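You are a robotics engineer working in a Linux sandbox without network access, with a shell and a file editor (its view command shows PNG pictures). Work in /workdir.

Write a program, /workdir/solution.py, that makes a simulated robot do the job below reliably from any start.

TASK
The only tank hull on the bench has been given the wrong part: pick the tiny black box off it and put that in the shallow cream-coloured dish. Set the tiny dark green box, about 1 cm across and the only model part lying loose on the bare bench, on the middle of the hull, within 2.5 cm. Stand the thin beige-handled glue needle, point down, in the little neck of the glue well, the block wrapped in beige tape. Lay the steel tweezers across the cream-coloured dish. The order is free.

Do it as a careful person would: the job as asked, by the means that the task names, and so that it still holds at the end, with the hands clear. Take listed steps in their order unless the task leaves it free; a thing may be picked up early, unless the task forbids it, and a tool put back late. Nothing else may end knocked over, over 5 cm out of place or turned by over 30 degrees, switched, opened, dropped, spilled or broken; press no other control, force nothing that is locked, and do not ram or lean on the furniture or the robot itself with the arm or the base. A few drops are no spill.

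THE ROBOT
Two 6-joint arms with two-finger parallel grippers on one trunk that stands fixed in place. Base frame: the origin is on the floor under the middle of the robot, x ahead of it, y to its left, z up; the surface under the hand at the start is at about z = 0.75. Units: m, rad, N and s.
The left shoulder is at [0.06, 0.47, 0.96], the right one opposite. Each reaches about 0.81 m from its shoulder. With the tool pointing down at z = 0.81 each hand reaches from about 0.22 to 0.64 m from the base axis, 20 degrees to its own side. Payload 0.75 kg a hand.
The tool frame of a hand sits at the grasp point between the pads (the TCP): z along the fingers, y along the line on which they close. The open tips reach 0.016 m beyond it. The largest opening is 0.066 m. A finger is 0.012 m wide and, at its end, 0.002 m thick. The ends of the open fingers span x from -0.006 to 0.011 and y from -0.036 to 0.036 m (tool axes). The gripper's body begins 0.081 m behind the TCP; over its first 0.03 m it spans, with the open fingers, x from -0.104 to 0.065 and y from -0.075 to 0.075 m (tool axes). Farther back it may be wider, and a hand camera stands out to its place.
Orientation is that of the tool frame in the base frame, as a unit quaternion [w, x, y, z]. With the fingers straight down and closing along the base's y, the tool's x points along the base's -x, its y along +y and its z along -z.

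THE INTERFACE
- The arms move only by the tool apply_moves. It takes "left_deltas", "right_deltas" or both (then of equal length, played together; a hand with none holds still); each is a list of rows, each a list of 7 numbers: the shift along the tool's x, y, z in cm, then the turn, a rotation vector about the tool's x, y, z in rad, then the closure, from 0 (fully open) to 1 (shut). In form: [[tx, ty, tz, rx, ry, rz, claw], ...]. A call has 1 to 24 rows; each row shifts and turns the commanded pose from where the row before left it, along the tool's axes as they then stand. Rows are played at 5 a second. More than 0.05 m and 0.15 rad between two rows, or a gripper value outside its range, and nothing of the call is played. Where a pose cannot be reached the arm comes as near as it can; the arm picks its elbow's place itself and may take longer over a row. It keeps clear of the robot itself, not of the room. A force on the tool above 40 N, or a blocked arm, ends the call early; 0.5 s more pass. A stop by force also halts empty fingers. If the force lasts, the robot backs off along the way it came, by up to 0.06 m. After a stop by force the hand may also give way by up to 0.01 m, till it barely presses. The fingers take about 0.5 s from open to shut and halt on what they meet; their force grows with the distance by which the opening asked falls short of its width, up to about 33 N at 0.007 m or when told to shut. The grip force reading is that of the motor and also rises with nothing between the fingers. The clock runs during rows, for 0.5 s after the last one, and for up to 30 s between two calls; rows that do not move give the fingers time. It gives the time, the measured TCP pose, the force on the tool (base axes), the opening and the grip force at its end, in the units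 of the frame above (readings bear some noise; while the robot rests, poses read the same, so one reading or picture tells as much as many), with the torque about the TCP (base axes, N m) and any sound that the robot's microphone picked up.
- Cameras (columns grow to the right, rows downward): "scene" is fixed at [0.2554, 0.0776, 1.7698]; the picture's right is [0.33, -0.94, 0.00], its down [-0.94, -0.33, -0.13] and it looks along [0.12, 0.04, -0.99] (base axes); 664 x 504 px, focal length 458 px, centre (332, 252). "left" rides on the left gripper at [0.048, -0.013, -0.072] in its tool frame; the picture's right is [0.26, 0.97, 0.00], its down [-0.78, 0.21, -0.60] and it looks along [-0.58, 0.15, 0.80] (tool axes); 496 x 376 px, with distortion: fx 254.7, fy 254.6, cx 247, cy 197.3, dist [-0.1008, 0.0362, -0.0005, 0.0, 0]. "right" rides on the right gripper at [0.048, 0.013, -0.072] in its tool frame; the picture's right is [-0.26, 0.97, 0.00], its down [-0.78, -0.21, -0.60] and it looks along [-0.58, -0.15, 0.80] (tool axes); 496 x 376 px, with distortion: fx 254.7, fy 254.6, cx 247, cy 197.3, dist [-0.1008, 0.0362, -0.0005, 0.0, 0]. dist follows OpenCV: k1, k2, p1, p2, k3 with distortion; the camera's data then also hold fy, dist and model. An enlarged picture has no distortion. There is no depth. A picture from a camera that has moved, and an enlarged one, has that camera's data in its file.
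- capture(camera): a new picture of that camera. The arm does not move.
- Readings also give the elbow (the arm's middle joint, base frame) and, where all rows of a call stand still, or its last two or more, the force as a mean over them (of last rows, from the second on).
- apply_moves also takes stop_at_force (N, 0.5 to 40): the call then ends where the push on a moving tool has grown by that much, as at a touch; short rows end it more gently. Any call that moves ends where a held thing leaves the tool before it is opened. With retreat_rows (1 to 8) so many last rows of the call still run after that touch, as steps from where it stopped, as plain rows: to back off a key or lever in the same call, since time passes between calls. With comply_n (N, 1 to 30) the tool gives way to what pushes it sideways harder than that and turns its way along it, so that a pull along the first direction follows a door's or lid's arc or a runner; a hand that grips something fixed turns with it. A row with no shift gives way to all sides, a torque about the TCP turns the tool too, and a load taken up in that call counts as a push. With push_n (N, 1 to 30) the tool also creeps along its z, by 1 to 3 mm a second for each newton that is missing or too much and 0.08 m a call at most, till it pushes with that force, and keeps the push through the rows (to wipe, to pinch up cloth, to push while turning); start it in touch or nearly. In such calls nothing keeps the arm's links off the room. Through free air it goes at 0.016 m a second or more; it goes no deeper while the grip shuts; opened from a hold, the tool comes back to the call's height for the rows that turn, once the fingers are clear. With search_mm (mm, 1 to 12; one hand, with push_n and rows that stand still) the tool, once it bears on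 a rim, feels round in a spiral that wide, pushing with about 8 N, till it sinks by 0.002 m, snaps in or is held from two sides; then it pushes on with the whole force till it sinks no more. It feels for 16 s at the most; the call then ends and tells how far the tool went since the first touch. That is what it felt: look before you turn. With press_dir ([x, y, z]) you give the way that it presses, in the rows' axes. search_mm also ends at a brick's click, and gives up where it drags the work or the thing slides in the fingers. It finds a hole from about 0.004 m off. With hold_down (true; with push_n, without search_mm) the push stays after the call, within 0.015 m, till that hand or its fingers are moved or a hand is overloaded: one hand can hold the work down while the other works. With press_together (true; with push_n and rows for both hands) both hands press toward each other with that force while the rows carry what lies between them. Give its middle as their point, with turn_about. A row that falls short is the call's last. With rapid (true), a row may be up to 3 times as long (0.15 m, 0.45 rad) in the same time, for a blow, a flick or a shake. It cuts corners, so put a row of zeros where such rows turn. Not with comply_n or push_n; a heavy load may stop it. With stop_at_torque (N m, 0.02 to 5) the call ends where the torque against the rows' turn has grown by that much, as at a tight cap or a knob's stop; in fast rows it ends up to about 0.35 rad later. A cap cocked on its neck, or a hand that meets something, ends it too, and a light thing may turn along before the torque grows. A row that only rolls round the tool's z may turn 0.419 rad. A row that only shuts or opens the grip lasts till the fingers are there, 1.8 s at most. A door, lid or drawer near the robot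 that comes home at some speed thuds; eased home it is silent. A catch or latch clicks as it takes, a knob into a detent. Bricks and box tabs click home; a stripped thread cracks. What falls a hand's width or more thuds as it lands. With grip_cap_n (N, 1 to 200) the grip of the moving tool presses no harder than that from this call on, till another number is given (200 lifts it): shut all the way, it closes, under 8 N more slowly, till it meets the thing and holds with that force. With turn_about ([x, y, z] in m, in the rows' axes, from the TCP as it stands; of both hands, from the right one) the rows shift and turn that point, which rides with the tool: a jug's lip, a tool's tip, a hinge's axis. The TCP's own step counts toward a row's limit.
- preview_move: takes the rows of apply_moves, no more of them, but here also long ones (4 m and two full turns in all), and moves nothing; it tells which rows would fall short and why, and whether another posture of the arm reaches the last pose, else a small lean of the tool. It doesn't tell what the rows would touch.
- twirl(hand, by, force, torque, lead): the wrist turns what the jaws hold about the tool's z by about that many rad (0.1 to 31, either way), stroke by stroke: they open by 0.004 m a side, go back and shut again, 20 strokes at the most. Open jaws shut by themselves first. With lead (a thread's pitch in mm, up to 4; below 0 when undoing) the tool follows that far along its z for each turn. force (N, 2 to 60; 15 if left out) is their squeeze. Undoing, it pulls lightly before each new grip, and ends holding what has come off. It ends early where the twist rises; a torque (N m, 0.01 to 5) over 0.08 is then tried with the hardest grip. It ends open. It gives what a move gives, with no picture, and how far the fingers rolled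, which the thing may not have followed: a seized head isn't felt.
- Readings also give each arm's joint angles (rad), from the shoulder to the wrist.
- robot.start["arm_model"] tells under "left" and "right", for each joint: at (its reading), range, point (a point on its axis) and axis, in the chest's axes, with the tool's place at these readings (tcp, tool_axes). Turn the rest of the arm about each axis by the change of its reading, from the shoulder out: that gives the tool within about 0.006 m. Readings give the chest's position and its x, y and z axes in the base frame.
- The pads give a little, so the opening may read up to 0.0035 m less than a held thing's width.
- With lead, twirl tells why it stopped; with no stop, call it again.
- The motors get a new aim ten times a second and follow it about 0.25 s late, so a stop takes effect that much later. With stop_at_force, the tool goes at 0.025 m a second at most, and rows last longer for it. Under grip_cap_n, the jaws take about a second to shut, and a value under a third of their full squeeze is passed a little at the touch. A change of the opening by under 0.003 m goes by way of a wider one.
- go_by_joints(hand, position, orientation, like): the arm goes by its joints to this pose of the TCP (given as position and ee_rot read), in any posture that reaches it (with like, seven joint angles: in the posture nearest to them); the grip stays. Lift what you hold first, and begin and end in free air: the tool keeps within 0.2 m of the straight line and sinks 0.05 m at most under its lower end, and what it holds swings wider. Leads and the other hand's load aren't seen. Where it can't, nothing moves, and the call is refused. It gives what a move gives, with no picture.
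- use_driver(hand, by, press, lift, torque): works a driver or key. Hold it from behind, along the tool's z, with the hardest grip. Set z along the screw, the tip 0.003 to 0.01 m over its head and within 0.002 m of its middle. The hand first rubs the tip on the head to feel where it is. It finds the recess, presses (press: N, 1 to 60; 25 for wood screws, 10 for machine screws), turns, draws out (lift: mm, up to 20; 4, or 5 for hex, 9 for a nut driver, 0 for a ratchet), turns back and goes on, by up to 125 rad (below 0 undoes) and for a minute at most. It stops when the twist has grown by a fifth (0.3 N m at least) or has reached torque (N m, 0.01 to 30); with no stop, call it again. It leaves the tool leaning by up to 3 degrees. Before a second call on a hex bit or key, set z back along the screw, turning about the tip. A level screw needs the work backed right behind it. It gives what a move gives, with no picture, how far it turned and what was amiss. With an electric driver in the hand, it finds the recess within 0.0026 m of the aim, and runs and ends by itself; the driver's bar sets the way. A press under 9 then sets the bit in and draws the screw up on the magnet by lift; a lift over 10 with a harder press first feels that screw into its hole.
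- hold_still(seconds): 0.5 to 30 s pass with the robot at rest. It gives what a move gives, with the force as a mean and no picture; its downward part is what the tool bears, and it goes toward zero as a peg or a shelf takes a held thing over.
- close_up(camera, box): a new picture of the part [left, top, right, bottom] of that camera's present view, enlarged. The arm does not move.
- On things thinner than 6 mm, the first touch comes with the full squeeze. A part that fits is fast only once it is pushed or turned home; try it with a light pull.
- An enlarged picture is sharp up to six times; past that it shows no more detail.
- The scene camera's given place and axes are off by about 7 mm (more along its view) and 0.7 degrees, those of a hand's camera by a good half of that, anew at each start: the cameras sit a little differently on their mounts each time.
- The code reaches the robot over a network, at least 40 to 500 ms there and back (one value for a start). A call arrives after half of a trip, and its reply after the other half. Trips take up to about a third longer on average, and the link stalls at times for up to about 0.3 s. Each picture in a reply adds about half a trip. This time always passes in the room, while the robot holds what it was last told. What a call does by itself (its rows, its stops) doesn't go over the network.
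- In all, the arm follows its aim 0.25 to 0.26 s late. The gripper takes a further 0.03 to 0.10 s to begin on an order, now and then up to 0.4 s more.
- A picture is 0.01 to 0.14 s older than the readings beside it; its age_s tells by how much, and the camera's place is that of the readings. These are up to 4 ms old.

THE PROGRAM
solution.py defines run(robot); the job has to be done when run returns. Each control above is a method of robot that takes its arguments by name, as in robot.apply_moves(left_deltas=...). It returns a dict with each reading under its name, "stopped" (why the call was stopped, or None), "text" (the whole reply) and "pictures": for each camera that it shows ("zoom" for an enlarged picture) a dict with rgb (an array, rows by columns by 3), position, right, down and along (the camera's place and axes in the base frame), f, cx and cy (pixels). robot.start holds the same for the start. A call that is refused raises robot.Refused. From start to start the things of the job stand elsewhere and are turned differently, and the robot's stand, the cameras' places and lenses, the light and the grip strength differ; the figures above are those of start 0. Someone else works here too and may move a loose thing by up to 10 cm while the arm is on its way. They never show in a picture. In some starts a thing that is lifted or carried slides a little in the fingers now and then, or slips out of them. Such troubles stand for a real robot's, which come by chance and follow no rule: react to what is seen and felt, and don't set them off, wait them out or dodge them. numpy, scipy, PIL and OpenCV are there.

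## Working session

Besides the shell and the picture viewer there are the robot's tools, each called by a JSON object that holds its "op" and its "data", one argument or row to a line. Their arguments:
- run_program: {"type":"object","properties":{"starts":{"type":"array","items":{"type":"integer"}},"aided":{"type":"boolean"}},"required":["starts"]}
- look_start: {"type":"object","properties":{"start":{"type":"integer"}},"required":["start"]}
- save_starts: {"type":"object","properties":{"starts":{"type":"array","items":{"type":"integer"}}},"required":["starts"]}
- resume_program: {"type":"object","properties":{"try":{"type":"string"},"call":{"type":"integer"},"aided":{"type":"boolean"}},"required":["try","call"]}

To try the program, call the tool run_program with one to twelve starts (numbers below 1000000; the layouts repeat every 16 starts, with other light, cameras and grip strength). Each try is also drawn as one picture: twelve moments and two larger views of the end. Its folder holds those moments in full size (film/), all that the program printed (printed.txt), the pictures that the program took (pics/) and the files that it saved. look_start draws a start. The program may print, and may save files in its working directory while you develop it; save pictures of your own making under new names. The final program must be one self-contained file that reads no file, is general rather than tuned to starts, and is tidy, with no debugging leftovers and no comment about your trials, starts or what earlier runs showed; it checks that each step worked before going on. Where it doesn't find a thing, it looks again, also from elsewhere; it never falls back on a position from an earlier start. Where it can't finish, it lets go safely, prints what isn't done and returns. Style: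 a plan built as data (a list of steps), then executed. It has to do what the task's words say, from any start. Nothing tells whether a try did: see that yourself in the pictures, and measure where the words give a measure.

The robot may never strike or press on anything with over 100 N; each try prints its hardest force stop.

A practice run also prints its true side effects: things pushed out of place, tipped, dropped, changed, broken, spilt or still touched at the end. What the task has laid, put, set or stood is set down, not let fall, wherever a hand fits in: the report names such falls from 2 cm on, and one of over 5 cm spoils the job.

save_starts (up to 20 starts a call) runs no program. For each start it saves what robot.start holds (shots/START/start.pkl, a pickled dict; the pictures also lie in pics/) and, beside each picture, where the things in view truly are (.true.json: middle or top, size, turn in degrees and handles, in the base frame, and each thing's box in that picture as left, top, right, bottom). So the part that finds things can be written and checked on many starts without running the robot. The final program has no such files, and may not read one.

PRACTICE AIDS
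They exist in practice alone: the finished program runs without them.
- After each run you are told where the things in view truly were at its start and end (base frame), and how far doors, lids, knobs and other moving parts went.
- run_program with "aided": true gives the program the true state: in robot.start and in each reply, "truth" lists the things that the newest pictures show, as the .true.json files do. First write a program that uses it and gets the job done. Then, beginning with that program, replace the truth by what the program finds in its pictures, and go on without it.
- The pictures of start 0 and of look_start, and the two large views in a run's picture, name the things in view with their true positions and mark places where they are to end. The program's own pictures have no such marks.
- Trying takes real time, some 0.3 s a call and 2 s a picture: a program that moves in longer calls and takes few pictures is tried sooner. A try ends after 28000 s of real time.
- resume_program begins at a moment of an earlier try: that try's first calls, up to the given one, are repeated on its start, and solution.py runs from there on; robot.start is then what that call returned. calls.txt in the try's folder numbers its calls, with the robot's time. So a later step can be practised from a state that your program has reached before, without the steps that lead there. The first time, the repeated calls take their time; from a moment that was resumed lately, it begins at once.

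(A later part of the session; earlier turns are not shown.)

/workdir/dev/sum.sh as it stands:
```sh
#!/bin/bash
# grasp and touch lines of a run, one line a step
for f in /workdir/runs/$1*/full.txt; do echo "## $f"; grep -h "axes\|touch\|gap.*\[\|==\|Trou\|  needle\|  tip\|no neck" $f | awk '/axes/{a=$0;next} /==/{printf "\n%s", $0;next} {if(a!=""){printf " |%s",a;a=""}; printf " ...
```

{"op": "run_program", "data": {
  "starts": [29,30,31,33,35,36,41,42]
}}

```text
start 29: the program ran to its end; ended at 465 s after 280 calls; force stops 0; side effects: none; picture: runs/022_start29/film.png
truly, at the start (base frame, m): glue needle middle [0.32, 0.136, 0.752], turned 0.0 degrees; taped glue well middle [0.327, 0.0, 0.769], turned -90.0 degrees; stowage box middle [0.43, 0.17, 0.765], turned -90.0 degrees; dish flaps top [0.475, 0.38, 0.751], turned 21.0 degrees; stowage box middle [0.408, 0.292, 0.751], turned 131.0 degrees; glue-stained reject hull middle [0.43, 0.17, 0.759], turned 0.0 degrees; steel tweezers middle [0.631, 0.09, 0.754], turned -39.0 degrees; taped flap dish middle [0.475, 0.38, 0.756], turned 21.0 degrees; lid middle [0.474, -0.002, 0.868], turned 70.0 degrees; lid middle [0.5, 0.05, 0.878], turned -134.0 degrees; glue bottle middle [0.474, -0.002, 0.811], turned 70.0 degrees; glue remover bottle middle [0.5, 0.05, 0.816], turned -134.0 degrees; hatch cover middle [0.383, -0.066, 0.752], turned -90.0 degrees; hatch cover middle [0.395, -0.06, 0.752], turned -50.0 degrees; hatch cover middle [0.404, -0.069, 0.755], turned -20.0 degrees; hatch cover middle [0.387, -0.082, 0.755], turned 110.0 degrees
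truly, at the end (base frame, m): glue needle middle [0.329, 0.002, 0.788], turned 69.0 degrees; taped glue well middle [0.327, 0.0, 0.769], turned -90.0 degrees; stowage box middle [0.498, 0.377, 0.753], turned -15.0 degrees; dish flaps top [0.476, 0.382, 0.751], turned 21.0 degrees; stowage box middle [0.436, 0.17, 0.765], turned -90.0 degrees; glue-stained reject hull middle [0.429, 0.171, 0.759], turned 0.0 degrees; steel tweezers middle [0.483, 0.378, 0.767], turned 15.0 degrees; taped flap dish middle [0.476, 0.382, 0.756], turned 21.0 degrees; counting scale middle [0.31, -0.68, 0.759], turned -87.0 degrees; reject bin middle [0.555, -0.47, 0.813], turned -90.0 degrees; counting scale tare button middle [0.227, -0.739, 0.769], slid to -0.0 (shut 0.0, open 0.002); hatch dish middle [0.286, -0.22, 0.757], turned -90.0 degrees; work lamp plug middle [0.553, -0.74, 0.86], turned 90.0 degrees; masking tape middle [0.605, -0.32, 0.762], turned -90.0 degrees
truly, parts that move: tweezer arm turns from 0 (shut) to 6 (open) degrees: -0 at the start, -0 to 6.1 on the way, -0 at the end; dial turns from 0 (shut) to 355 (open) degrees: 0 at the start, 0 to 0 on the way, 0 at the end; counting scale tare button slides from 0 (shut) to 2 (open) mm: -0 at the start, -0 to -0 on the way, -0 at the end
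Trouble: the left arm was stopped: stopped in row 9 (left hand): the held thing left the tool; the commanded pose is now the measured one

start 30: the program ran to its end; ended at 412 s after 234 calls; force stops 0; side effects: none; picture: runs/022_start30/film.png
truly, at the start (base frame, m): glue needle middle [0.32, 0.136, 0.752], turned 0.0 degrees; taped glue well middle [0.327, 0.0, 0.769], turned -90.0 degrees; stowage box middle [0.43, 0.17, 0.765], turned -90.0 degrees; dish flaps top [0.46, 0.342, 0.751], turned -82.0 degrees; stowage box middle [0.419, 0.271, 0.751], turned -68.0 degrees; glue-stained reject hull middle [0.43, 0.17, 0.759], turned 0.0 degrees; steel tweezers middle [0.66, 0.236, 0.754], turned 167.0 degrees; taped flap dish middle [0.46, 0.342, 0.756], turned -82.0 degrees; lid middle [0.474, -0.002, 0.868], turned 70.0 degrees; lid middle [0.5, 0.05, 0.878], turned -134.0 degrees; glue bottle middle [0.474, -0.002, 0.811], turned 70.0 degrees; glue remover bottle middle [0.5, 0.05, 0.816], turned -134.0 degrees; hatch cover middle [0.383, -0.066, 0.752], turned -90.0 degrees; hatch cover middle [0.395, -0.06, 0.752], turned -50.0 degrees; black dipping cap middle [0.274, 0.023, 0.754], turned -90.0 degrees; hatch cover middle [0.404, -0.069, 0.755], turned -20.0 degrees
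truly, at the end (base frame, m): glue needle middle [0.322, 0.008, 0.789], turned 24.0 degrees; taped glue well middle [0.327, 0.0, 0.769], turned -90.0 degrees; dish flaps top [0.463, 0.339, 0.751], turned -84.0 degrees; stowage box middle [0.438, 0.167, 0.765], turned 89.0 degrees; glue-stained reject hull middle [0.438, 0.168, 0.759], turned 0.0 degrees; steel tweezers middle [0.463, 0.345, 0.766], turned -165.0 degrees; taped flap dish middle [0.463, 0.339, 0.756], turned -84.0 degrees; counting scale middle [0.31, -0.68, 0.759], turned -87.0 degrees; reject bin middle [0.555, -0.47, 0.813], turned -90.0 degrees; counting scale tare button middle [0.227, -0.739, 0.769], slid to -0.0 (shut 0.0, open 0.002); drying fan plug middle [0.423, 0.985, 0.86], turned 90.0 degrees; hatch dish middle [0.286, -0.221, 0.757], turned -90.0 degrees; dial middle [0.59, 0.71, 0.798], turned to 0.0 degrees (shut 0.0, open 355.0); masking tape middle [0.605, -0.32, 0.762], turned -90.0 degrees; curing timer middle [0.59, 0.71, 0.767], turned -80.0 degrees
truly, parts that move: counting scale tare button slides from 0 (shut) to 2 (open) mm: -0 at the start, -0 to -0 on the way, -0 at the end; dial turns from 0 (shut) to 355 (open) degrees: 0 at the start, 0 to 0 on the way, 0 at the end; tweezer arm turns from 0 (shut) to 6 (open) degrees: -0 at the start, -0 to 6.1 on the way, -0 at the end

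start 31: the program ran to its end; ended at 548 s after 257 calls; force stops 0; side effects: none; picture: runs/022_start31/film.png
truly, at the start (base frame, m): glue needle middle [0.32, 0.136, 0.752], turned 0.0 degrees; taped glue well middle [0.327, 0.0, 0.769], turned -90.0 degrees; stowage box middle [0.43, 0.17, 0.765], turned -90.0 degrees; dish flaps top [0.447, 0.261, 0.751], turned 13.0 degrees; glue-stained reject hull middle [0.43, 0.17, 0.759], turned 0.0 degrees; steel tweezers middle [0.605, 0.15, 0.754], turned 123.0 degrees; taped flap dish middle [0.447, 0.261, 0.756], turned 13.0 degrees; lid middle [0.474, -0.002, 0.868], turned 70.0 degrees; lid middle [0.5, 0.05, 0.878], turned -134.0 degrees; glue bottle middle [0.474, -0.002, 0.811], turned 70.0 degrees; glue remover bottle middle [0.5, 0.05, 0.816], turned -134.0 degrees; hatch cover middle [0.383, -0.066, 0.752], turned -90.0 degrees; hatch cover middle [0.395, -0.06, 0.752], turned -50.0 degrees; hatch cover middle [0.404, -0.069, 0.755], turned -20.0 degrees; hatch cover middle [0.387, -0.082, 0.755], turned 110.0 degrees; black dipping cap middle [0.274, 0.023, 0.754], turned -90.0 degrees
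truly, at the end (base frame, m): glue needle middle [0.33, 0.007, 0.788], turned -118.0 degrees; taped glue well middle [0.327, 0.0, 0.769], turned -90.0 degrees; dish flaps top [0.448, 0.264, 0.751], turned 14.0 degrees; stowage box middle [0.439, 0.169, 0.765], turned -90.0 degrees; glue-stained reject hull middle [0.438, 0.167, 0.759], turned 0.0 degrees; steel tweezers middle [0.448, 0.267, 0.766], turned 180.0 degrees; taped flap dish middle [0.448, 0.264, 0.756], turned 14.0 degrees; counting scale middle [0.31, -0.68, 0.759], turned -87.0 degrees; reject bin middle [0.555, -0.47, 0.813], turned -90.0 degrees; counting scale tare button middle [0.227, -0.739, 0.769], slid to -0.0 (shut 0.0, open 0.002); hatch dish middle [0.286, -0.221, 0.757], turned -90.0 degrees; dial middle [0.59, 0.71, 0.798], turned to 0.0 degrees (shut 0.0, open 355.0); masking tape middle [0.605, -0.32, 0.762], turned -90.0 degrees; plate dish middle [0.33, -0.134, 0.757], turned -90.0 degrees; curing timer middle [0.59, 0.71, 0.767], turned -80.0 degrees
truly, parts that move: dial turns from 0 (shut) to 355 (open) degrees: 0 at the start, 0 to 0 on the way, 0 at the end; tweezer arm turns from 0 (shut) to 6 (open) degrees: -0 at the start, -0 to 6.1 on the way, -0 at the end; counting scale tare button slides from 0 (shut) to 2 (open) mm: -0 at the start, -0 to -0 on the way, -0 at the end
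Trouble: the needle is not where it was

start 33: the program ran to its end; ended at 398 s after 231 calls; force stops 0; side effects: none; picture: runs/022_start33/film.png
truly, at the start (base frame, m): glue needle middle [0.32, 0.136, 0.752], turned 0.0 degrees; taped glue well middle [0.327, 0.0, 0.769], turned -90.0 degrees; stowage box middle [0.43, 0.17, 0.765], turned -90.0 degrees; dish flaps top [0.485, 0.325, 0.751], turned 75.0 degrees; glue-stained reject hull middle [0.43, 0.17, 0.759], turned 0.0 degrees; steel tweezers middle [0.626, 0.149, 0.754], turned 23.0 degrees; taped flap dish middle [0.485, 0.325, 0.756], turned 75.0 degrees; lid middle [0.474, -0.002, 0.868], turned 70.0 degrees; lid middle [0.5, 0.05, 0.878], turned -134.0 degrees; glue bottle middle [0.474, -0.002, 0.811], turned 70.0 degrees; glue remover bottle middle [0.5, 0.05, 0.816], turned -134.0 degrees; hatch cover middle [0.383, -0.066, 0.752], turned -90.0 degrees; hatch cover middle [0.395, -0.06, 0.752], turned -50.0 degrees; hatch cover middle [0.387, -0.082, 0.755], turned 110.0 degrees; hatch cover middle [0.404, -0.069, 0.755], turned -20.0 degrees; wheel dish middle [0.407, -0.079, 0.757], turned -90.0 degrees
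truly, at the end (base frame, m): glue needle middle [0.323, 0.008, 0.788], turned 28.0 degrees; taped glue well middle [0.327, 0.0, 0.769], turned -90.0 degrees; dish flaps top [0.485, 0.328, 0.751], turned 75.0 degrees; stowage box middle [0.432, 0.167, 0.765], turned -91.0 degrees; glue-stained reject hull middle [0.437, 0.168, 0.759], turned 0.0 degrees; steel tweezers middle [0.485, 0.331, 0.767], turned 165.0 degrees; taped flap dish middle [0.485, 0.328, 0.756], turned 75.0 degrees; counting scale middle [0.31, -0.68, 0.759], turned -87.0 degrees; counting scale tare button middle [0.227, -0.739, 0.769], slid to -0.0 (shut 0.0, open 0.002); reject bin middle [0.555, -0.47, 0.813], turned -90.0 degrees; hatch dish middle [0.286, -0.22, 0.757], turned -90.0 degrees; masking tape middle [0.605, -0.32, 0.762], turned -90.0 degrees; dial middle [0.59, 0.71, 0.798], turned to 0.0 degrees (shut 0.0, open 355.0)
truly, parts that move: dial turns from 0 (shut) to 355 (open) degrees: 0 at the start, 0 to 0 on the way, 0 at the end; tweezer arm turns from 0 (shut) to 6 (open) degrees: -0 at the start, -0 to 6.1 on the way, -0 at the end; counting scale tare button slides from 0 (shut) to 2 (open) mm: -0 at the start, -0 to -0 on the way, -0 at the end

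start 35: the program ran to its end; ended at 503 s after 284 calls; force stops 0; side effects: none; picture: runs/022_start35/film.png
truly, at the start (base frame, m): glue needle middle [0.32, 0.136, 0.752], turned 0.0 degrees; taped glue well middle [0.327, 0.0, 0.769], turned -90.0 degrees; stowage box middle [0.43, 0.17, 0.765], turned -90.0 degrees; dish flaps top [0.412, 0.349, 0.751], turned -116.0 degrees; glue-stained reject hull middle [0.43, 0.17, 0.759], turned 0.0 degrees; steel tweezers middle [0.636, 0.139, 0.754], turned 144.0 degrees; taped flap dish middle [0.412, 0.349, 0.756], turned -116.0 degrees; black dipping cap middle [0.274, 0.023, 0.754], turned -90.0 degrees; lid middle [0.474, -0.002, 0.868], turned 70.0 degrees; lid middle [0.5, 0.05, 0.878], turned -134.0 degrees; hook dish middle [0.261, -0.063, 0.757], turned -90.0 degrees; spare wheel middle [0.406, 0.318, 0.753], turned -116.0 degrees; mud flap middle [0.407, 0.351, 0.752], turned 96.0 degrees; mud flap middle [0.405, 0.364, 0.752], turned -81.0 degrees; mud flap middle [0.415, 0.354, 0.754], turned -86.0 degrees; mud flap middle [0.417, 0.332, 0.752], turned 77.0 degrees
truly, at the end (base frame, m): glue needle middle [0.329, 0.002, 0.788], turned 70.0 degrees; taped glue well middle [0.327, 0.0, 0.769], turned -90.0 degrees; stowage box middle [0.39, 0.345, 0.753], turned 165.0 degrees; dish flaps top [0.413, 0.352, 0.751], turned -116.0 degrees; stowage box middle [0.426, 0.169, 0.765], turned 90.0 degrees; glue-stained reject hull middle [0.426, 0.17, 0.759], turned 0.0 degrees; steel tweezers middle [0.413, 0.369, 0.767], turned 106.0 degrees; taped flap dish middle [0.413, 0.352, 0.756], turned -116.0 degrees; counting scale middle [0.31, -0.68, 0.759], turned -87.0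 degrees; counting scale tare button middle [0.227, -0.739, 0.769], slid to -0.0 (shut 0.0, open 0.002); reject bin middle [0.555, -0.47, 0.813], turned -90.0 degrees; hatch dish middle [0.286, -0.221, 0.757], turned -90.0 degrees; masking tape middle [0.605, -0.32, 0.762], turned -90.0 degrees
truly, parts that move: counting scale tare button slides from 0 (shut) to 2 (open) mm: -0 at the start, -0 to -0 on the way, -0 at the end; tweezer arm turns from 0 (shut) to 6 (open) degrees: -0 at the start, -0 to 6.1 on the way, -0 at the end; dial turns from 0 (shut) to 355 (open) degrees: 0 at the start, 0 to 0 on the way, 0 at the end
Trouble: the green box is not seen on the hull

start 36: the program ran to its end; ended at 438 s after 233 calls; force stops 0; side effects: none; picture: runs/022_start36/film.png
truly, at the start (base frame, m): glue needle middle [0.32, 0.136, 0.752], turned 0.0 degrees; taped glue well middle [0.327, 0.0, 0.769], turned -90.0 degrees; stowage box middle [0.43, 0.17, 0.765], turned -90.0 degrees; dish flaps top [0.553, 0.357, 0.751], turned -124.0 degrees; stowage box middle [0.316, 0.278, 0.751], turned -37.0 degrees; glue-stained reject hull middle [0.43, 0.17, 0.759], turned 0.0 degrees; steel tweezers middle [0.656, 0.238, 0.754], turned -97.0 degrees; taped flap dish middle [0.553, 0.357, 0.756], turned -124.0 degrees; lid middle [0.474, -0.002, 0.868], turned 70.0 degrees; lid middle [0.5, 0.05, 0.878], turned -134.0 degrees; black dipping cap middle [0.274, 0.023, 0.754], turned -90.0 degrees; hook dish middle [0.261, -0.063, 0.757], turned -90.0 degrees; glue bottle middle [0.474, -0.002, 0.811], turned 70.0 degrees; hatch cover middle [0.383, -0.066, 0.752], turned -90.0 degrees; glue remover bottle middle [0.5, 0.05, 0.816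], turned -134.0 degrees; wheel dish middle [0.407, -0.079, 0.757], turned -90.0 degrees
truly, at the end (base frame, m): glue needle middle [0.322, 0.007, 0.788], turned 112.0 degrees; taped glue well middle [0.327, 0.0, 0.769], turned -90.0 degrees; stowage box middle [0.534, 0.347, 0.753], turned -15.0 degrees; dish flaps top [0.553, 0.357, 0.751], turned -124.0 degrees; stowage box middle [0.432, 0.168, 0.765], turned 90.0 degrees; glue-stained reject hull middle [0.433, 0.167, 0.759], turned 0.0 degrees; steel tweezers middle [0.554, 0.351, 0.767], turned -15.0 degrees; taped flap dish middle [0.553, 0.357, 0.756], turned -124.0 degrees; counting scale middle [0.31, -0.68, 0.759], turned -87.0 degrees; reject bin middle [0.555, -0.47, 0.813], turned -90.0 degrees; counting scale tare button middle [0.227, -0.739, 0.769], slid to -0.0 (shut 0.0, open 0.002); hatch dish middle [0.286, -0.221, 0.757], turned -90.0 degrees; dial middle [0.59, 0.71, 0.798], turned to 0.0 degrees (shut 0.0, open 355.0); masking tape middle [0.605, -0.32, 0.762], turned -90.0 degrees; curing timer middle [0.59, 0.71, 0.767], turned -80.0 degrees
truly, parts that move: dial turns from 0 (shut) to 355 (open) degrees: 0 at the start, 0 to 0 on the way, 0 at the end; tweezer arm turns from 0 (shut) to 6 (open) degrees: -0 at the start, -0 to 6.1 on the way, -0 at the end; counting scale tare button slides from 0 (shut) to 2 (open) mm: -0 at the start, -0 to -0 on the way, -0 at the end

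start 41: the program ran to its end; ended at 456 s after 226 calls; force stops 0; side effects: none; picture: runs/022_start41/film.png
truly, at the start (base frame, m): glue needle middle [0.32, 0.136, 0.752], turned 0.0 degrees; taped glue well middle [0.356, 0.043, 0.769], turned 4.0 degrees; stowage box middle [0.43, 0.17, 0.765], turned -90.0 degrees; dish flaps top [0.475, 0.369, 0.751], turned -158.0 degrees; glue-stained reject hull middle [0.43, 0.17, 0.759], turned 0.0 degrees; steel tweezers middle [0.641, 0.094, 0.754], turned 14.0 degrees; taped flap dish middle [0.475, 0.369, 0.756], turned -158.0 degrees; lid middle [0.474, -0.002, 0.868], turned 70.0 degrees; lid middle [0.5, 0.05, 0.878], turned -134.0 degrees; glue bottle middle [0.474, -0.002, 0.811], turned 70.0 degrees; glue remover bottle middle [0.5, 0.05, 0.816], turned -134.0 degrees; hatch cover middle [0.383, -0.066, 0.752], turned -90.0 degrees; hatch cover middle [0.395, -0.06, 0.752], turned -50.0 degrees; hatch cover middle [0.404, -0.069, 0.755], turned -20.0 degrees; hatch cover middle [0.387, -0.082, 0.755], turned 110.0 degrees; wheel dish middle [0.407, -0.079, 0.757], turned -90.0 degrees
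truly, at the end (base frame, m): glue needle middle [0.347, 0.043, 0.789], turned 50.0 degrees; taped glue well middle [0.356, 0.043, 0.769], turned 4.0 degrees; dish flaps top [0.476, 0.367, 0.751], turned -158.0 degrees; stowage box middle [0.438, 0.167, 0.765], turned -89.0 degrees; glue-stained reject hull middle [0.436, 0.166, 0.759], turned 0.0 degrees; steel tweezers middle [0.477, 0.362, 0.766], turned 16.0 degrees; taped flap dish middle [0.476, 0.367, 0.756], turned -158.0 degrees; counting scale middle [0.31, -0.68, 0.759], turned -87.0 degrees; reject bin middle [0.555, -0.47, 0.813], turned -90.0 degrees; counting scale tare button middle [0.227, -0.739, 0.769], slid to -0.0 (shut 0.0, open 0.002); hatch dish middle [0.286, -0.221, 0.757], turned -90.0 degrees; masking tape middle [0.605, -0.32, 0.762], turned -90.0 degrees; dial middle [0.59, 0.71, 0.798], turned to 0.0 degrees (shut 0.0, open 355.0)
truly, parts that move: dial turns from 0 (shut) to 355 (open) degrees: 0 at the start, 0 to 0 on the way, 0 at the end; tweezer arm turns from 0 (shut) to 6 (open) degrees: -0 at the start, -0 to 6.1 on the way, -0 at the end; counting scale tare button slides from 0 (shut) to 2 (open) mm: -0 at the start, -0 to -0 on the way, -0 at the end

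start 42: the program ran to its end; ended at 500 s after 289 calls; force stops 0; side effects: none; picture: runs/022_start42/film.png
truly, at the start (base frame, m): glue needle middle [0.32, 0.136, 0.752], turned 0.0 degrees; taped glue well middle [0.327, 0.0, 0.769], turned -90.0 degrees; dish flaps top [0.443, 0.328, 0.751], turned -104.0 degrees; stowage box middle [0.296, 0.323, 0.751], turned 108.0 degrees; glue-stained reject hull middle [0.43, 0.17, 0.759], turned 0.0 degrees; steel tweezers middle [0.646, 0.214, 0.754], turned -144.0 degrees; taped flap dish middle [0.443, 0.328, 0.756], turned -104.0 degrees; lid middle [0.474, -0.002, 0.868], turned 70.0 degrees; lid middle [0.5, 0.05, 0.878], turned -134.0 degrees; black dipping cap middle [0.274, 0.023, 0.754], turned -90.0 degrees; hook dish middle [0.261, -0.063, 0.757], turned -90.0 degrees; glue bottle middle [0.474, -0.002, 0.811], turned 70.0 degrees; glue remover bottle middle [0.5, 0.05, 0.816], turned -134.0 degrees; wheel dish middle [0.407, -0.079, 0.757], turned -90.0 degrees; spare wheel middle [0.423, -0.055, 0.753], turned -90.0 degrees; plate dish middle [0.33, -0.134, 0.757], turned -90.0 degrees
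truly, at the end (base frame, m): glue needle middle [0.381, 0.184, 0.752], turned -15.0 degrees; taped glue well middle [0.327, 0.0, 0.769], turned -90.0 degrees; stowage box middle [0.428, 0.312, 0.753], turned -15.0 degrees; dish flaps top [0.444, 0.33, 0.751], turned -104.0 degrees; stowage box middle [0.431, 0.169, 0.765], turned -91.0 degrees; glue-stained reject hull middle [0.433, 0.169, 0.759], turned 0.0 degrees; steel tweezers middle [0.448, 0.333, 0.766], turned 164.0 degrees; taped flap dish middle [0.444, 0.33, 0.756], turned -104.0 degrees; counting scale middle [0.31, -0.68, 0.759], turned -87.0 degrees; counting scale tare button middle [0.227, -0.739, 0.769], slid to -0.0 (shut 0.0, open 0.002); reject bin middle [0.555, -0.47, 0.813], turned -90.0 degrees; hatch dish middle [0.286, -0.221, 0.757], turned -90.0 degrees; masking tape middle [0.605, -0.32, 0.762], turned -90.0 degrees
truly, parts that move: dial turns from 0 (shut) to 355 (open) degrees: 0 at the start, 0 to 0 on the way, 0 at the end; tweezer arm turns from 0 (shut) to 6 (open) degrees: -0 at the start, -0 to 6.1 on the way, -0 at the end; counting scale tare button slides from 0 (shut) to 2 (open) mm: -0 at the start, -0 to -0 on the way, -0 at the end
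Trouble: the needle is not in the fingers
Trouble: there is no room for the hand at [0.377 0.168 0.75 ]
Trouble: there is no room for the hand at [0.378 0.168 0.75 ]
Trouble: there is no room for the hand at [0.377 0.168 0.75 ]
Trouble: there is no room for the hand at [0.378 0.168 0.75 ]
Trouble: there is no room for the hand at [0.377 0.168 0.75 ]
Not done: stand the needle in the glue well
```

```bash
cd /workdir; dev/sum.sh 022 330 | grep -v "^$" | cut -c1-300 | head -60; sed -n '/== needle 1/,/== needle 3/p' runs/022_start42/full.txt | grep "see needle\|call"
```

```text
## /workdir/runs/022_start29/full.txt
== black box 1 69.5 | axes [-92. 0. 0.] 0.05 | touch [2.1,1.2,0.9,0.9] 0.8 [ 4.5 -1.2] [-8.3,5.7,6.8] | touch [3.5,1.8,0.9,0.7,0.7] 0.7 [ 1.2 -0.7] [-0.7,0.8,10.9] | gap 0.01 0.5 [-5.4,4.1,7.7] [-0. -0. -0.] | gap 0.0042 12.7 [-5.2,3.7,8.6] [0. 0. 0.] | axes [-15. 0. 0.] 0.0 | touch [-0.1,-0.8,-0.9]
== green box 1 167.5 | axes [-49. 0. 0.] 0.02 | touch [0.2,-0.1] -0.1 [0.7 0.5] [-0.4,0.9,11.3] | gap 0.0107 2.2 [0.8,-2.5,12.5] [-2.2 -2.1 -0. ] | gap 0.0044 12.2 [-6.8,-1.6,11.3] [-1.7 -1.3 0.1] | axes [90. 0. 0.] 0.11 | touch [0.6,0.5] 0.5 [ 0. -0.2] [-1.0,1.6,10.8]
== tweezers 1 236.6 | axes [322. 35. -5.] 1.08 | touch [0.2,0.3] 0.3 [ 0.8 -0.2] [-8.9,4.7,8.2] | gap 0.0147 0.0 [-5.9,3.5,7.5] [ 0.1 -0.4 -0.3] | touch [0.2,0.2] 0.2 [ 0.2 -0.5] [-13.1,6.3,8.0] | gap 0.0071 0.8 [-11.8,7.6,6.2] [ 0.3 -0.7 -0.3] | touch [0.3,0.2] 0.2 [ 1.1 -0.5] [-22.8,11.8,6.0] | ga
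== tweezers 2 304.8 | axes [309. 25. 0.] 0.47 | touch [0.4,-0.0] -0.0 [ 1.2 -0.4] [-10.8,4.8,6.2] | gap 0.0139 0.8 [-19.4,8.0,6.0] [ 0.4 -0.1 -0.1] | gap 0.0071 1.2 [-18.9,7.4,6.8] [ 0.4 -0.1 0.1] | gap 0.0033 13.7 [-17.8,7.1,5.8] [ 0.4 -0.1 0. ] | axes [15. 25. 0.] 0.5 | touch [0.4,-0.3,-1.3,-1.3] 
== needle 1 372.4 | axes [270. -22. 0.] 0.06 | touch [1.6,1.5,1.5,1.5] 1.5 [ 0.8 -0.4] [1.3,-4.2,10.5] | gap 0.0084 2.1 [-10.8,14.2,11.1] [-3.2 0.1 0. ] | gap 0.0033 13.0 [-5.9,4.0,11.0] [-0.1 0. 0. ] | axes [-45. 68. 0.] 0.02 | needle [ 0.2 -2. -2.1] [ 0.019 -0.023 1. ] 0.2 | needle [ 0.3 0.4 -0. ]
## /workdir/runs/022_start30/full.txt
== black box 1 75.4 | axes [-90. 0. 0.] 0.04 | touch [-0.3,-0.3] -0.3 [-0.8 -0.2] [-2.5,3.3,8.2] | gap 0.0105 1.1 [-10.4,9.1,8.6] [-0. -0.1 -0.1] | gap 0.0042 9.5 [-3.6,3.6,7.9] [ 1.5 -0.5 0.2] | axes [-15. 0. 0.] 0.01 | touch [1.1,-0.2,-0.2] -0.2 [ 2.4 -0.9] [-11.0,4.9,9.0]
== green box 1 167.9 | axes [-69. 0. 0.] 0.03 | touch [0.3,-0.2,-0.2] -0.2 [ 0.9 -0.8] [-12.3,7.5,9.8] | gap 0.0096 2.1 [-15.4,8.4,9.6] [ 0.3 -0.2 -0.2] | gap 0.0046 9.7 [-10.0,5.8,8.3] [ 1. -0.6 0.2] | axes [89. 0. 0.] 0.11 | touch [1.9,0.6,0.2] 0.2 [ 1.8 -0.3] [-10.9,9.1,5.0]
== tweezers 1 239.6 | axes [346. 25. 0.] 0.45 | touch [0.8,-0.1,-0.2] -0.2 [0.1 0.2] [-2.0,0.3,8.5] | gap 0.0148 1.4 [-3.5,1.6,7.8] [0.7 1.7 0. ] | gap 0.0066 1.0 [-5.7,3.2,8.2] [ 0.3 -1.2 -0.1] | gap 0.0036 13.2 [-18.6,8.3,5.2] [-0.2 -0.2 0.1] | axes [15. 25. 0.] 0.51 | touch [0.4,-0.3,-1.1,-1.2] -
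== needle 1 312.1 | axes [270. -22. 0.] 0.05 | touch [-0.1,-0.1] -0.1 [-0.5 -0.1] [1.8,-3.5,7.7] | gap 0.0107 3.8 [5.3,-9.1,9.3] [ 0.4 0.2 -0. ] | gap 0.003 11.1 [4.6,-7.9,8.7] [-0.6 -0.1 0. ] | axes [-45. 68. 0.] 0.02 | needle [0.5 0.4 1.4] [0.013 0.011 1. ] 0.3 | needle [ 0.4 -0.9 0.6] [-0.014 -0.
## /workdir/runs/022_start31/full.txt
== black box 1 90.2 | axes [-92. 0. 0.] 0.05 | touch [0.5,0.5,0.5] 0.5 [ 2.6 -1.4] [-10.8,8.0,6.2] | gap 0.009 0.6 [-13.7,10.5,6.2] [ 0.6 -0.3 -0.2] | gap 0.0045 9.9 [-3.1,2.2,5.8] [ 1.4 -0.8 0. ] | axes [-15. 0. 0.] 0.01 | touch [-0.1,-0.1] -0.1 [-1.1 -0.6] [-5.2,1.8,8.7]
== green box 1 197.3 | axes [-71. 0. 0.] 0.03 | touch [0.1,0.0] 0.0 [ 0.8 -0.9] [-10.5,7.6,10.8] | gap 0.0122 6.1 [-6.5,6.0,15.5] [-0.3 -0.1 0. ] | gap 0.0044 11.2 [-5.3,3.7,14.9] [-0.3 -0.6 -0. ] | axes [90. 0. 0.] 0.11 | touch [0.4,0.2] 0.2 [1. 1.1] [-1.1,1.6,10.2]
== tweezers 1 286.0 | axes [303. 25. 0.] 0.47 | touch [1.0,0.6,0.1] 0.1 [ 0.7 -0.3] [-1.3,1.3,6.0] | gap 0.0153 2.9 [-5.6,3.6,6.9] [-1.1 -1.1 0. ] | gap 0.0067 0.5 [-3.1,1.3,5.1] [ 0.5 -0.4 0.1] | gap 0.0035 11.7 [-3.1,2.1,6.0] [ 0. -0.1 -0.1] | axes [ 0. 25. 0.] 0.5 | touch [0.8,0.0,-0.8,-0.9] -0.9
== needle 1 375.6 | axes [270. -22. 0.] 0.06 |Trouble: the needle is not where it was
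== needle 2 417.4 | axes [272. -14. 8.] 0.34 | touch [0.5,0.4,0.4] 0.4 [0.6 0.4] [3.5,-4.6,9.7] | gap 0.0078 1.0 [-3.4,1.7,10.8] [-2.4 -0.3 -0.7] | touch [0.4,0.3,0.4] 0.6 [ 1.5 -0.3] [0.4,-2.3,-3.7] | gap 0.003 12.4 [4.8,-9.1,-0.7] [0.3 0.6 0.4] | axes [-45. 76. 0.] 0.1 | needle [ 0.4 -2.4 3.4] [ 0
## /workdir/runs/022_start33/full.txt
== black box 1 69.3 | axes [-90. 0. 0.] 0.04 | touch [1.0,0.6,0.6] 0.9 [ 1.6 -0.8] [-8.1,8.2,4.7] | gap 0.0098 0.1 [-11.7,8.9,3.2] [ 0.2 -0.5 0. ] | gap 0.0042 14.4 [-10.1,7.7,3.2] [ 0.7 -0.2 -0.3] | axes [-15. 0. 0.] 0.0 | touch [0.7,0.6] 0.6 [ 1.3 -0.2] [2.0,0.9,12.0]
== green box 1 154.2 | axes [-29. 0. 0.] 0.01 | touch [0.7,0.6,0.6] 0.5 [-0.6 1.1] [-5.9,0.4,15.8] | gap 0.0098 3.3 [0.0,3.4,18.4] [ 1.8 2.8 -0.1] | gap 0.0044 9.6 [0.9,5.0,16.7] [ 0.8 0.5 -0. ] | axes [-90. 0. 0.] 0.04 | touch [0.7,0.7] 0.7 [0.3 0.3] [-3.1,1.0,9.6]
== tweezers 1 216.7 | axes [201. -25. 15.] 0.94 | touch [1.4,1.4,1.4,1.4] 1.3 [ 0.2 -1.1] [-4.0,2.8,7.2] | gap 0.0138 0.1 [-12.8,7.4,4.1] [-0.4 -0.9 -1.2] | touch [1.3,1.3,1.3,1.3] 1.3 [ 0.2 -0.2] [-16.8,12.1,6.4] | gap 0.0066 0.4 [-8.3,6.0,4.4] [ 0.7 -0.1 -0.2] | touch [1.9,1.9,1.4,1.4] 1.4 [ 1. -1
== needle 1 307.1 | axes [270. -22. 0.] 0.06 | touch [0.1,0.1] 0.1 [-0.9 -0.2] [-7.8,12.3,7.2] | gap 0.0088 0.7 [-8.4,14.2,6.8] [ 0.3 -0.8 -0. ] | gap 0.0032 14.0 [-7.2,14.6,6.4] [ 0.4 -1. 0.1] | axes [-45. 68. 0.] 0.01 | needle [1.1 0.5 0.5] [0.022 0.014 1. ] 0.0 | needle [-0.6 -1.4 0. ] [-0.017 -0
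## /workdir/runs/022_start35/full.txt
== black box 1 74.5 | axes [90. 0. 0.] 0.11 | touch [0.4,0.3,0.3] 0.2 [-0.3 -0.4] [-1.2,0.5,8.8] | gap 0.0101 1.0 [2.1,-2.5,8.2] [ 0.4 -0. -0.1] | gap 0.0045 13.6 [-3.5,3.2,7.3] [ 0.1 0. -0. ] | axes [-15. 0. 0.] 0.01 | touch [0.3,0.3] 0.3 [-0.5 -0. ] [-2.3,-1.0,10.0]
== green box 1 162.9 | axes [21. 0. 0.] 0.06 | touch [0.5,-0.1,-0.1] -0.1 [-0.6 1.6] [0.9,2.5,17.8] | gap 0.0147 11.0 [-2.8,2.9,20.5] [-0.3 1. -0.1] | gap 0.0135 11.4 [-2.7,3.5,20.9] [-0.3 0.5 -0.2] | axes [-90. 0. 0.] 0.04 | touch [1.6,0.1,0.0] 0.0 [0.5 0.4] [6.4,-5.6,9.8] |Trouble: the green box i
== green box 2 246.5 | axes [21. 0. 0.] 0.06 | touch [1.6,-0.1,-0.1] -0.1 [ 0.6 -1.1] [2.0,-1.1,14.2] | gap 0.0119 8.7 [-2.2,6.1,19.3] [-0.8 2.2 -0.2] | gap 0.0108 11.7 [-2.1,5.7,21.3] [-0.3 0.5 -0.2] | axes [-90. 0. 0.] 0.04 | touch [0.7,0.7] 0.7 [ 1.6 -0.6] [-6.7,6.8,4.9]
== tweezers 1 320.7 | axes [326. 35. 0.] 0.81 | touch [5.6,4.6,2.4,1.8,-0.0,0.0] 0.0 [ 2.9 -1.4] [-20.9,10.1,6.7] | gap 0.014 0.0 [-1.0,-0.1,3.7] [ 1.9 -0. 0. ] | gap 0.007 0.8 [-15.1,7.3,4.8] [ 0.5 0.5 -0.2] | gap 0.0031 12.8 [-13.5,5.6,5.0] [ 0.2 -0. 0. ] | axes [-75. 35. 0.] 0.72 | touch [0.4,0.3
== needle 1 406.1 | axes [270. -22. 0.] 0.06 | touch [1.3,0.2,-0.2] -0.2 [ 0.5 -1.3] [-11.1,19.3,8.5] | gap 0.0082 2.5 [-7.9,12.3,9.5] [ 0.6 -0.1 0. ] | gap 0.0029 13.2 [-6.8,10.3,7.1] [-0. -0.6 -0.1] | axes [-45. 68. 0.] 0.01 | needle [ 1.9 -0.2 0.5] [ 0.033 -0.018 0.999] 0.3 | needle [0.2 0.3 0.6]
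## /workdir/runs/022_start36/full.txt
== black box 1 77.0 | axes [-90. 0. 0.] 0.04 | touch [0.2,0.1] 0.1 [1.1 0.8] [1.1,0.1,11.0] | gap 0.0093 0.6 [-5.7,5.5,9.7] [-0.6 -1.2 -0.2] | gap 0.0044 14.4 [-5.5,3.6,10.2] [ 0.3 -0.4 0.1] | axes [-15. 0. 0.] 0.0 | touch [-0.2,0.0] 0.0 [1.6 0.1] [-7.1,1.4,5.7]
== green box 1 169.2 | axes [-37. 0. 0.] 0.0 | touch [-0.2,-0.2] -0.2 [-1.3 0.6] [-3.9,1.5,18.9] | gap 0.0124 7.9 [-6.3,1.8,18.7] [-1. -1.5 -0. ] | gap 0.0046 9.5 [-4.2,-1.8,18.9] [-0.3 -0.5 -0. ] | axes [90. 0. 0.] 0.12 | touch [0.2,0.1] 0.1 [ 0.8 -1.1] [3.2,-2.4,10.5]
== tweezers 1 243.8 | axes [264. 0. 25.] 0.71 | touch [-0.8,-1.5,-1.5] -1.5 [ 0.1 -1. ] [-5.6,2.8,7.3] | gap 0.0138 0.1 [-11.0,5.0,4.8] [ 1.2 -0.3 -1.5] | touch [-1.6,-1.6] -1.6 [-0.7 -0.8] [-21.7,10.0,6.1] | gap 0.0068 1.1 [-19.9,8.3,5.8] [ 0.1 -0.5 -0.6] | touch [-0.8,-0.6] -0.6 [-1. -1.1] [6.9,-2
== needle 1 328.2 | axes [270. -22. 0.] 0.05 | touch [1.7,1.7,1.7,1.7] 1.7 [ 0.8 -2. ] [2.6,-5.3,12.8] | gap 0.0084 2.3 [-1.4,-2.9,13.7] [-3.4 -0.2 0.2] | gap 0.0034 9.5 [-6.0,4.6,12.1] [-1.3 0.1 -0.1] | axes [-45. 68. 0.] 0.01 | needle [ 0.2 -1.5 -3.8] [-0.02 0.003 1. ] 0.1 | needle [ 0.3 -0.3 0.1]
## /workdir/runs/022_start41/full.txt
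== black box 1 82.5 | axes [-90. 0. 0.] 0.04 | touch [0.4,0.4,0.5] 0.5 [ 2. -1.6] [-4.1,4.4,8.9] | gap 0.0101 0.4 [-4.1,4.0,7.6] [-0. -0.2 -0.2] | gap 0.0044 11.1 [-1.0,1.0,8.6] [ 0.3 -0.6 0.1] | axes [-15. 0. 0.] 0.0 | touch [1.7,-0.3,-0.8] -0.8 [ 3.3 -1.8] [-3.4,2.2,8.7] | touch [-0.3,-1.0,-1.1] -
== green box 1 181.6 | axes [-7. 0. 0.] 0.03 | touch [-0.2,-0.2] -0.2 [ 0.2 -0.6] [-0.1,-2.2,21.1] | gap 0.0116 4.1 [-5.3,1.2,14.4] [-0.4 -0.8 0.1] | gap 0.0045 10.5 [0.1,-4.1,17.0] [ 0.2 -0.3 0.1] | axes [90. 0. 0.] 0.11 | touch [1.2,0.2,0.2] 0.2 [0.3 0.2] [-2.3,1.3,10.8]
== tweezers 1 258.2 | axes [ 13. 25. -25.] 1.32 | touch [-0.2,-0.1] -0.1 [ 0.9 -1. ] [-8.1,5.2,5.8] | gap 0.0143 0.1 [-14.7,9.1,4.5] [ 1.2 0.1 -0.7] | touch [-0.3,-0.3] -0.3 [-0.2 0.4] [-22.6,13.5,7.2] | gap 0.0077 0.3 [-2.8,1.6,5.0] [ 0.9 0.3 -0.8] | touch [0.5,0.1] 0.1 [1. 0.5] [15.4,-10.1,0.3] | 
== needle 1 349.2 | axes [270. -18. 0.] 0.06 | touch [1.6,1.6,1.5,1.5] 1.6 [ 0.5 -1. ] [-0.9,1.7,12.5] | gap 0.008 1.9 [1.3,-5.2,13.6] [-2.5 -0.2 -0.2] | gap 0.0031 12.1 [-4.3,3.5,13.1] [-1.5 -0.6 0.1] | axes [-45. 72. 0.] 0.01 | needle [-0.1 -0.5 -2. ] [0.011 0.019 1. ] 0.5 | needle [ 0.5 -0.3 1.1]
## /workdir/runs/022_start42/full.txt
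== black box 1 72.7 | axes [-90. 0. 0.] 0.05 | touch [0.6,0.7,0.5] 0.6 [0.8 0.2] [3.2,-2.7,10.4] | gap 0.0094 2.9 [7.3,-5.2,11.4] [ 0.3 -0.3 -0.2] | gap 0.0045 13.9 [-0.5,0.4,8.4] [-0.1 -0.2 0.1] | axes [-15. 0. 0.] 0.0 | touch [2.4,0.4,0.1] 0.1 [ 3.4 -1.5] [-10.5,4.6,8.2] | touch [0.3,0.1] 0.1 [-0.
== green box 1 160.3 | axes [-73. 0. 0.] 0.04 | touch [0.5,0.3,0.4] 0.4 [0.8 0.3] [-12.1,6.5,19.3] | gap 0.0111 6.5 [-8.8,7.2,17.8] [0.8 0. 0. ] | gap 0.0047 10.2 [-4.2,2.9,17.7] [ 0.8 -0.6 -0.1] | axes [90. 0. 0.] 0.11 | touch [0.9,0.8] 0.8 [-0.1 -0.1] [-0.4,1.1,10.3]
== tweezers 1 232.0 | axes [398. 0. -30.] 0.81 | touch [0.8,0.4,0.4] 0.4 [ 0.9 -0.5] [-20.0,6.4,5.3] | gap 0.0142 0.0 [-3.2,1.2,4.2] [ 0.3 -1.2 -1.3] | touch [0.2,0.2] 0.2 [-0.2 -0.3] [-17.8,6.7,6.1] | gap 0.0068 1.2 [-6.3,3.2,4.4] [-0.1 -0.7 -0.4] | touch [1.4,1.1,0.2,0.2] 0.2 [ 0.8 -0.8] [-11.9,4.
== needle 1 307.9 | axes [270. -22. 0.] 0.06 | touch [1.2,1.1,1.0] 1.0 [ 0.5 -1. ] [-0.9,-0.9,9.3] | gap 0.0089 4.0 [-1.9,-1.9,12.3] [-1.1 0.3 -0.1] | gap 0.0 21.6 [-3.3,4.0,8.1] [-0.1 0.1 0. ] |Trouble: the needle is not in the fingers
== needle 2 358.7 |Trouble: there is no room for the hand at [0.377 0.168 0.75 ]
== needle 3 390.4 |Trouble: there is no room for the hand at [0.378 0.168 0.75 ]
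== needle 4 419.1 |Trouble: there is no room for the hand at [0.377 0.168 0.75 ]
== needle 5 445.8 |Trouble: there is no room for the hand at [0.378 0.168 0.75 ]
== needle 6 470.6 |Trouble: there is no room for the hand at [0.377 0.168 0.75 ]
  see needle ([0.3223, 0.1163, 0.752], 90, 0.99, False)
-- call 194
  see needle None
  see needle None
  see needle None
  see needle None
  see needle ([0.3768, 0.1658, 0.752], 75, 0.77, False)
-- call 218
  see needle None
```

```bash
cd /workdir; sed -n '/== green box 1/,/== tweezers/p' runs/022_start35/full.txt | grep "gap\|see green" | cut -c1-100; sed -n '/== tweezers 1/,/== needle/p' runs/022_start29/full.txt | grep "gap\|see tw\|STOP\|call\|axes" | cut -c1-330; awk '$1>=165 && $1<=195' runs/022_start42/calls.txt | tr '\n' ';'; ls runs/022_start42/state*; ls runs/022_start42/pics | grep png | awk -F_ '$1>165' | tr '\n' ' '
```

```text
  see green box ([0.2579, 0.2481, 0.75], -159, 0.92, False)
  gap 0.0147 11.0 [-2.8, 2.9, 20.5] [-0.3  1.  -0.1]
  gap 0.0135 11.4 [-2.7, 3.5, 20.9] [-0.3  0.5 -0.2]
  gap 0.0029 0.0
  gap 0.0029
  see green box None
  see green box ([0.2585, 0.2512, 0.75], -159, 0.91, False)
  see green box ([0.2575, 0.2508, 0.75], -159, 0.92, False)
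  gap 0.0119 8.7 [-2.2, 6.1, 19.3] [-0.8  2.2 -0.2]
  gap 0.0108 11.7 [-2.1, 5.7, 21.3] [-0.3  0.5 -0.2]
  gap 0.0042 13.4
  gap 0.0042
  see green box ([0.4348, 0.168, 0.763], -90, 0.09, True)
  see green box ([0.4345, 0.1674, 0.763], -90, 0.14, True)
  axes [321.  35.  -5.] 1.09
  see tweezers ([0.6282, 0.0933, 0.753], 322, 0.94, False)
  axes [322.  35.  -5.] 1.08
  gap 0.0147 0.0 [-5.9, 3.5, 7.5] [ 0.1 -0.4 -0.3]
  gap 0.0071 0.8 [-11.8, 7.6, 6.2] [ 0.3 -0.7 -0.3]
  gap 0.0032 14.3 [-14.2, 7.0, 7.0] [0.4 0.1 0. ]
  gap 0.0032 13.6
  axes [-60.  35.   0.] 0.72
  STOP ['t: 297.5', 'left_position: [0.5797, 0.2887, 0.8108]', 'left_ee_rot: [0.238, 0.41, 0.868, -0.148]', 'left_force: [-15.4, 3.7, 3.9]', 'left_wrist_torque: [-0.11, 0.26, -0.12]', 'left_finger_gap: 0.0001', 'left_grasp_force: 0.0', 'left_joint angles: [0.195, 0.661, 0.0, 1.555, 0.712, 0.634, -1.211]', 'left_elbow: [0.2855, 0
-- call 174
  see tweezers ([0.6205, 0.1762, 0.753], 310, 0.95, False)
  axes [310.  25.   0.] 0.52
  see tweezers ([0.6176, 0.178, 0.753], 309, 0.95, False)
  axes [309.  25.   0.] 0.47
  gap 0.0139 0.8 [-19.4, 8.0, 6.0] [ 0.4 -0.1 -0.1]
  gap 0.0071 1.2 [-18.9, 7.4, 6.8] [ 0.4 -0.1  0.1]
  gap 0.0033 13.7 [-17.8, 7.1, 5.8] [ 0.4 -0.1  0. ]
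  gap 0.0033 14.1
  axes [15. 25.  0.] 0.5
  axes [15. 25.  0.] 0.5
  gap 0.0032
-- call 213
  see tweezers ([0.4769, 0.3804, 0.766], 15, 0.84, np.True_)
165 298.2 s apply_moves;166 299.7 s apply_moves;167 301.8 s apply_moves;168 303.3 s apply_moves;169 307.9 s apply_moves;170 308.1 s capture;171 308.2 s close_up;172 308.4 s close_up;173 308.6 s close_up;174 308.8 s close_up;175 309.0 s close_up;176 309.2 s close_up;177 321.1 s apply_moves;178 326.6 s apply_moves;179 328.3 s apply_moves;180 328.4 s capture;181 328.6 s close_up;182 333.5 s apply_moves;183 334.7 s apply_moves;184 336.4 s apply_moves;185 337.8 s apply_moves;186 339.4 s apply_moves;187 340.4 s apply_moves;188 341.5 s apply_moves;189 342.5 s apply_moves;190 344.6 s apply_moves;191 346.6 s apply_moves;192 347.9 s apply_moves;193 349.9 s apply_moves;194 351.1 s apply_moves;195 356.7 s apply_moves;runs/022_start42/state_125.pkl
runs/022_start42/state_168.pkl
runs/022_start42/state_194.pkl
runs/022_start42/state_218.pkl
runs/022_start42/state_233.pkl
runs/022_start42/state_249.pkl
runs/022_start42/state_264.pkl
runs/022_start42/state_280.pkl
runs/022_start42/state_46.pkl
runs/022_start42/state_86.pkl
186_left.png 187_zoom.png 198_scene.png 199_zoom.png 200_zoom.png 201_zoom.png 202_zoom.png 203_zoom.png 204_zoom.png 209_left.png 210_zoom.png 227_scene.png 228_zoom.png 229_zoom.png 230_zoom.png 231_zoom.png 232_zoom.png 233_zoom.png 236_left.png 237_zoom.png 239_left.png 240_zoom.png 243_left.png 244_zoom.png 246_left.png 247_zoom.png 251_scene.png 252_zoom.png 253_zoom.png 254_zoom.png 255_zoom.png 256_zoom.png 257_zoom.png 261_left.png 262_zoom.png 268_scene.png 269_zoom.png 270_zoom.png 271_zoom.png 272_zoom.png 273_zoom.png 274_zoom.png 278_left.png 279_zoom.png 285_scene.png 286_zoom.png 287_zoom.png 288_zoom.png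 289_zoom.png 290_zoom.png 291_zoom.png 294_left.png 295_zoom.png 301_scene.png 302_zoom.png 303_zoom.png 304_zoom.png 305_zoom.png 306_zoom.png 307_zoom.png 311_left.png 312_zoom.png 318_scene.png 319_zoom.png 320_zoom.png 321_zoom.png 322_zoom.png 323_zoom.png 324_zoom.png 
```

```bash
cd /workdir; cat > solution.py <<'E'
def run(robot):
    def g(mm,cap=None,n=3):
        r=robot.apply_moves(left_deltas=[[0]*6+[1-mm/66]]*n,**({'grip_cap_n':cap} if cap else {}))
        return f"{mm}:{r['left_finger_gap']*1e3:.1f}/{r['left_grasp_force']:.0f}"
    print('nocap',g(12,200),g(8),g(4.5),g(1.4),g(1.4),g(8),g(2.5),g(8),g(2),g(8),g(1.4),g(8),g(1),g(8),g(0.6),g(8))
    print('cap',g(8,12),g(2.5),g(8),g(2),g(8),g(1.4),g(8),g(0.8),g(8),g(0.8),g(8),g(0.8),g(8))
    robot.apply_moves(left_deltas=[[0,0,-1,0,0,0,1-8/66]]*3)
    print('empty cap',g(2.5),g(8),g(2),g(8),g(1.4),g(8),g(0.8),g(8),g(0),g(8))
    print('empty nocap',g(2.5,200),g(8),g(2),g(8),g(1.4),g(8),g(0.8),g(8),g(0.4),g(8),g(0),g(8))
E
```

```text
(no output)
```

{"op": "resume_program", "data": {
  "try": "022_start42",
  "call": 190
}}

```text
start 42: the program ran to its end; ended at 419 s after 52 calls; force stops 0; side effects: none; picture: runs/023_start42/film.png
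truly, at the start (base frame, m): glue needle middle [0.32, 0.136, 0.752], turned 0.0 degrees; taped glue well middle [0.327, 0.0, 0.769], turned -90.0 degrees; dish flaps top [0.443, 0.328, 0.751], turned -104.0 degrees; stowage box middle [0.296, 0.323, 0.751], turned 108.0 degrees; glue-stained reject hull middle [0.43, 0.17, 0.759], turned 0.0 degrees; steel tweezers middle [0.646, 0.214, 0.754], turned -144.0 degrees; taped flap dish middle [0.443, 0.328, 0.756], turned -104.0 degrees; lid middle [0.474, -0.002, 0.868], turned 70.0 degrees; lid middle [0.5, 0.05, 0.878], turned -134.0 degrees; black dipping cap middle [0.274, 0.023, 0.754], turned -90.0 degrees; hook dish middle [0.261, -0.063, 0.757], turned -90.0 degrees; glue bottle middle [0.474, -0.002, 0.811], turned 70.0 degrees; glue remover bottle middle [0.5, 0.05, 0.816], turned -134.0 degrees; wheel dish middle [0.407, -0.079, 0.757], turned -90.0 degrees; spare wheel middle [0.423, -0.055, 0.753], turned -90.0 degrees; plate dish middle [0.33, -0.134, 0.757], turned -90.0 degrees
truly, at the end (base frame, m): glue needle middle [0.381, 0.184, 0.752], turned -15.0 degrees; taped glue well middle [0.327, 0.0, 0.769], turned -90.0 degrees; dish flaps top [0.444, 0.33, 0.751], turned -104.0 degrees; glue-stained reject hull middle [0.433, 0.169, 0.759], turned 0.0 degrees; steel tweezers middle [0.448, 0.333, 0.766], turned 164.0 degrees; taped flap dish middle [0.444, 0.33, 0.756], turned -104.0 degrees; hook dish middle [0.261, -0.063, 0.757], turned -90.0 degrees; glue bottle middle [0.474, -0.002, 0.811], turned 70.0 degrees; glue remover bottle middle [0.5, 0.05, 0.816], turned -134.0 degrees; wheel dish middle [0.407, -0.079, 0.757], turned -90.0 degrees; lid middle [0.474, -0.002, 0.868], turned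 70.0 degrees; lid middle [0.5, 0.05, 0.878], turned -134.0 degrees; rolled tape stub middle [0.435, -0.095, 0.754], turned -87.0 degrees; plate dish middle [0.33, -0.134, 0.757], turned -90.0 degrees; spare wheel middle [0.445, 0.301, 0.753], turned -104.0 degrees; domed cream lid middle [0.484, -0.091, 0.779], turned -90.0 degrees
truly, parts that move: dial turns from 0 (shut) to 355 (open) degrees: 0 at the start, 0 to 0 on the way, 0 at the end; tweezer arm turns from 0 (shut) to 6 (open) degrees: -0 at the start, -0 to 6.1 on the way, -0 at the end
nocap 12:13.1/3 8:10.1/5 4.5:6.4/6 1.4:1.9/2 1.4:1.9/2 8:7.6/0 2.5:4.0/2 8:7.4/0 2:4.2/5 8:8.0/0 1.4:3.1/4 8:8.2/0 1:0.0/23 8:8.2/0 0.6:0.1/25 8:9.1/3
cap 8:9.1/3 2.5:2.9/3 8:8.2/0 2:1.8/1 8:7.8/0 1.4:2.9/3 8:7.7/0 0.8:0.8/4 8:8.1/0 0.8:0.3/1 8:7.5/0 0.8:0.0/3 8:7.5/0
empty cap 2.5:2.9/0 8:7.7/0 2:2.1/0 8:8.1/0 1.4:0.1/0 8:8.0/0 0.8:0.2/0 8:8.0/0 0:0.0/0 8:8.0/0
empty nocap 2.5:1.5/0 8:7.1/0 2:2.2/0 8:8.2/0 1.4:0.8/0 8:7.8/0 0.8:0.1/26 8:7.9/0 0.4:0.2/26 8:8.0/0 0:0.0/26 8:8.0/0
```

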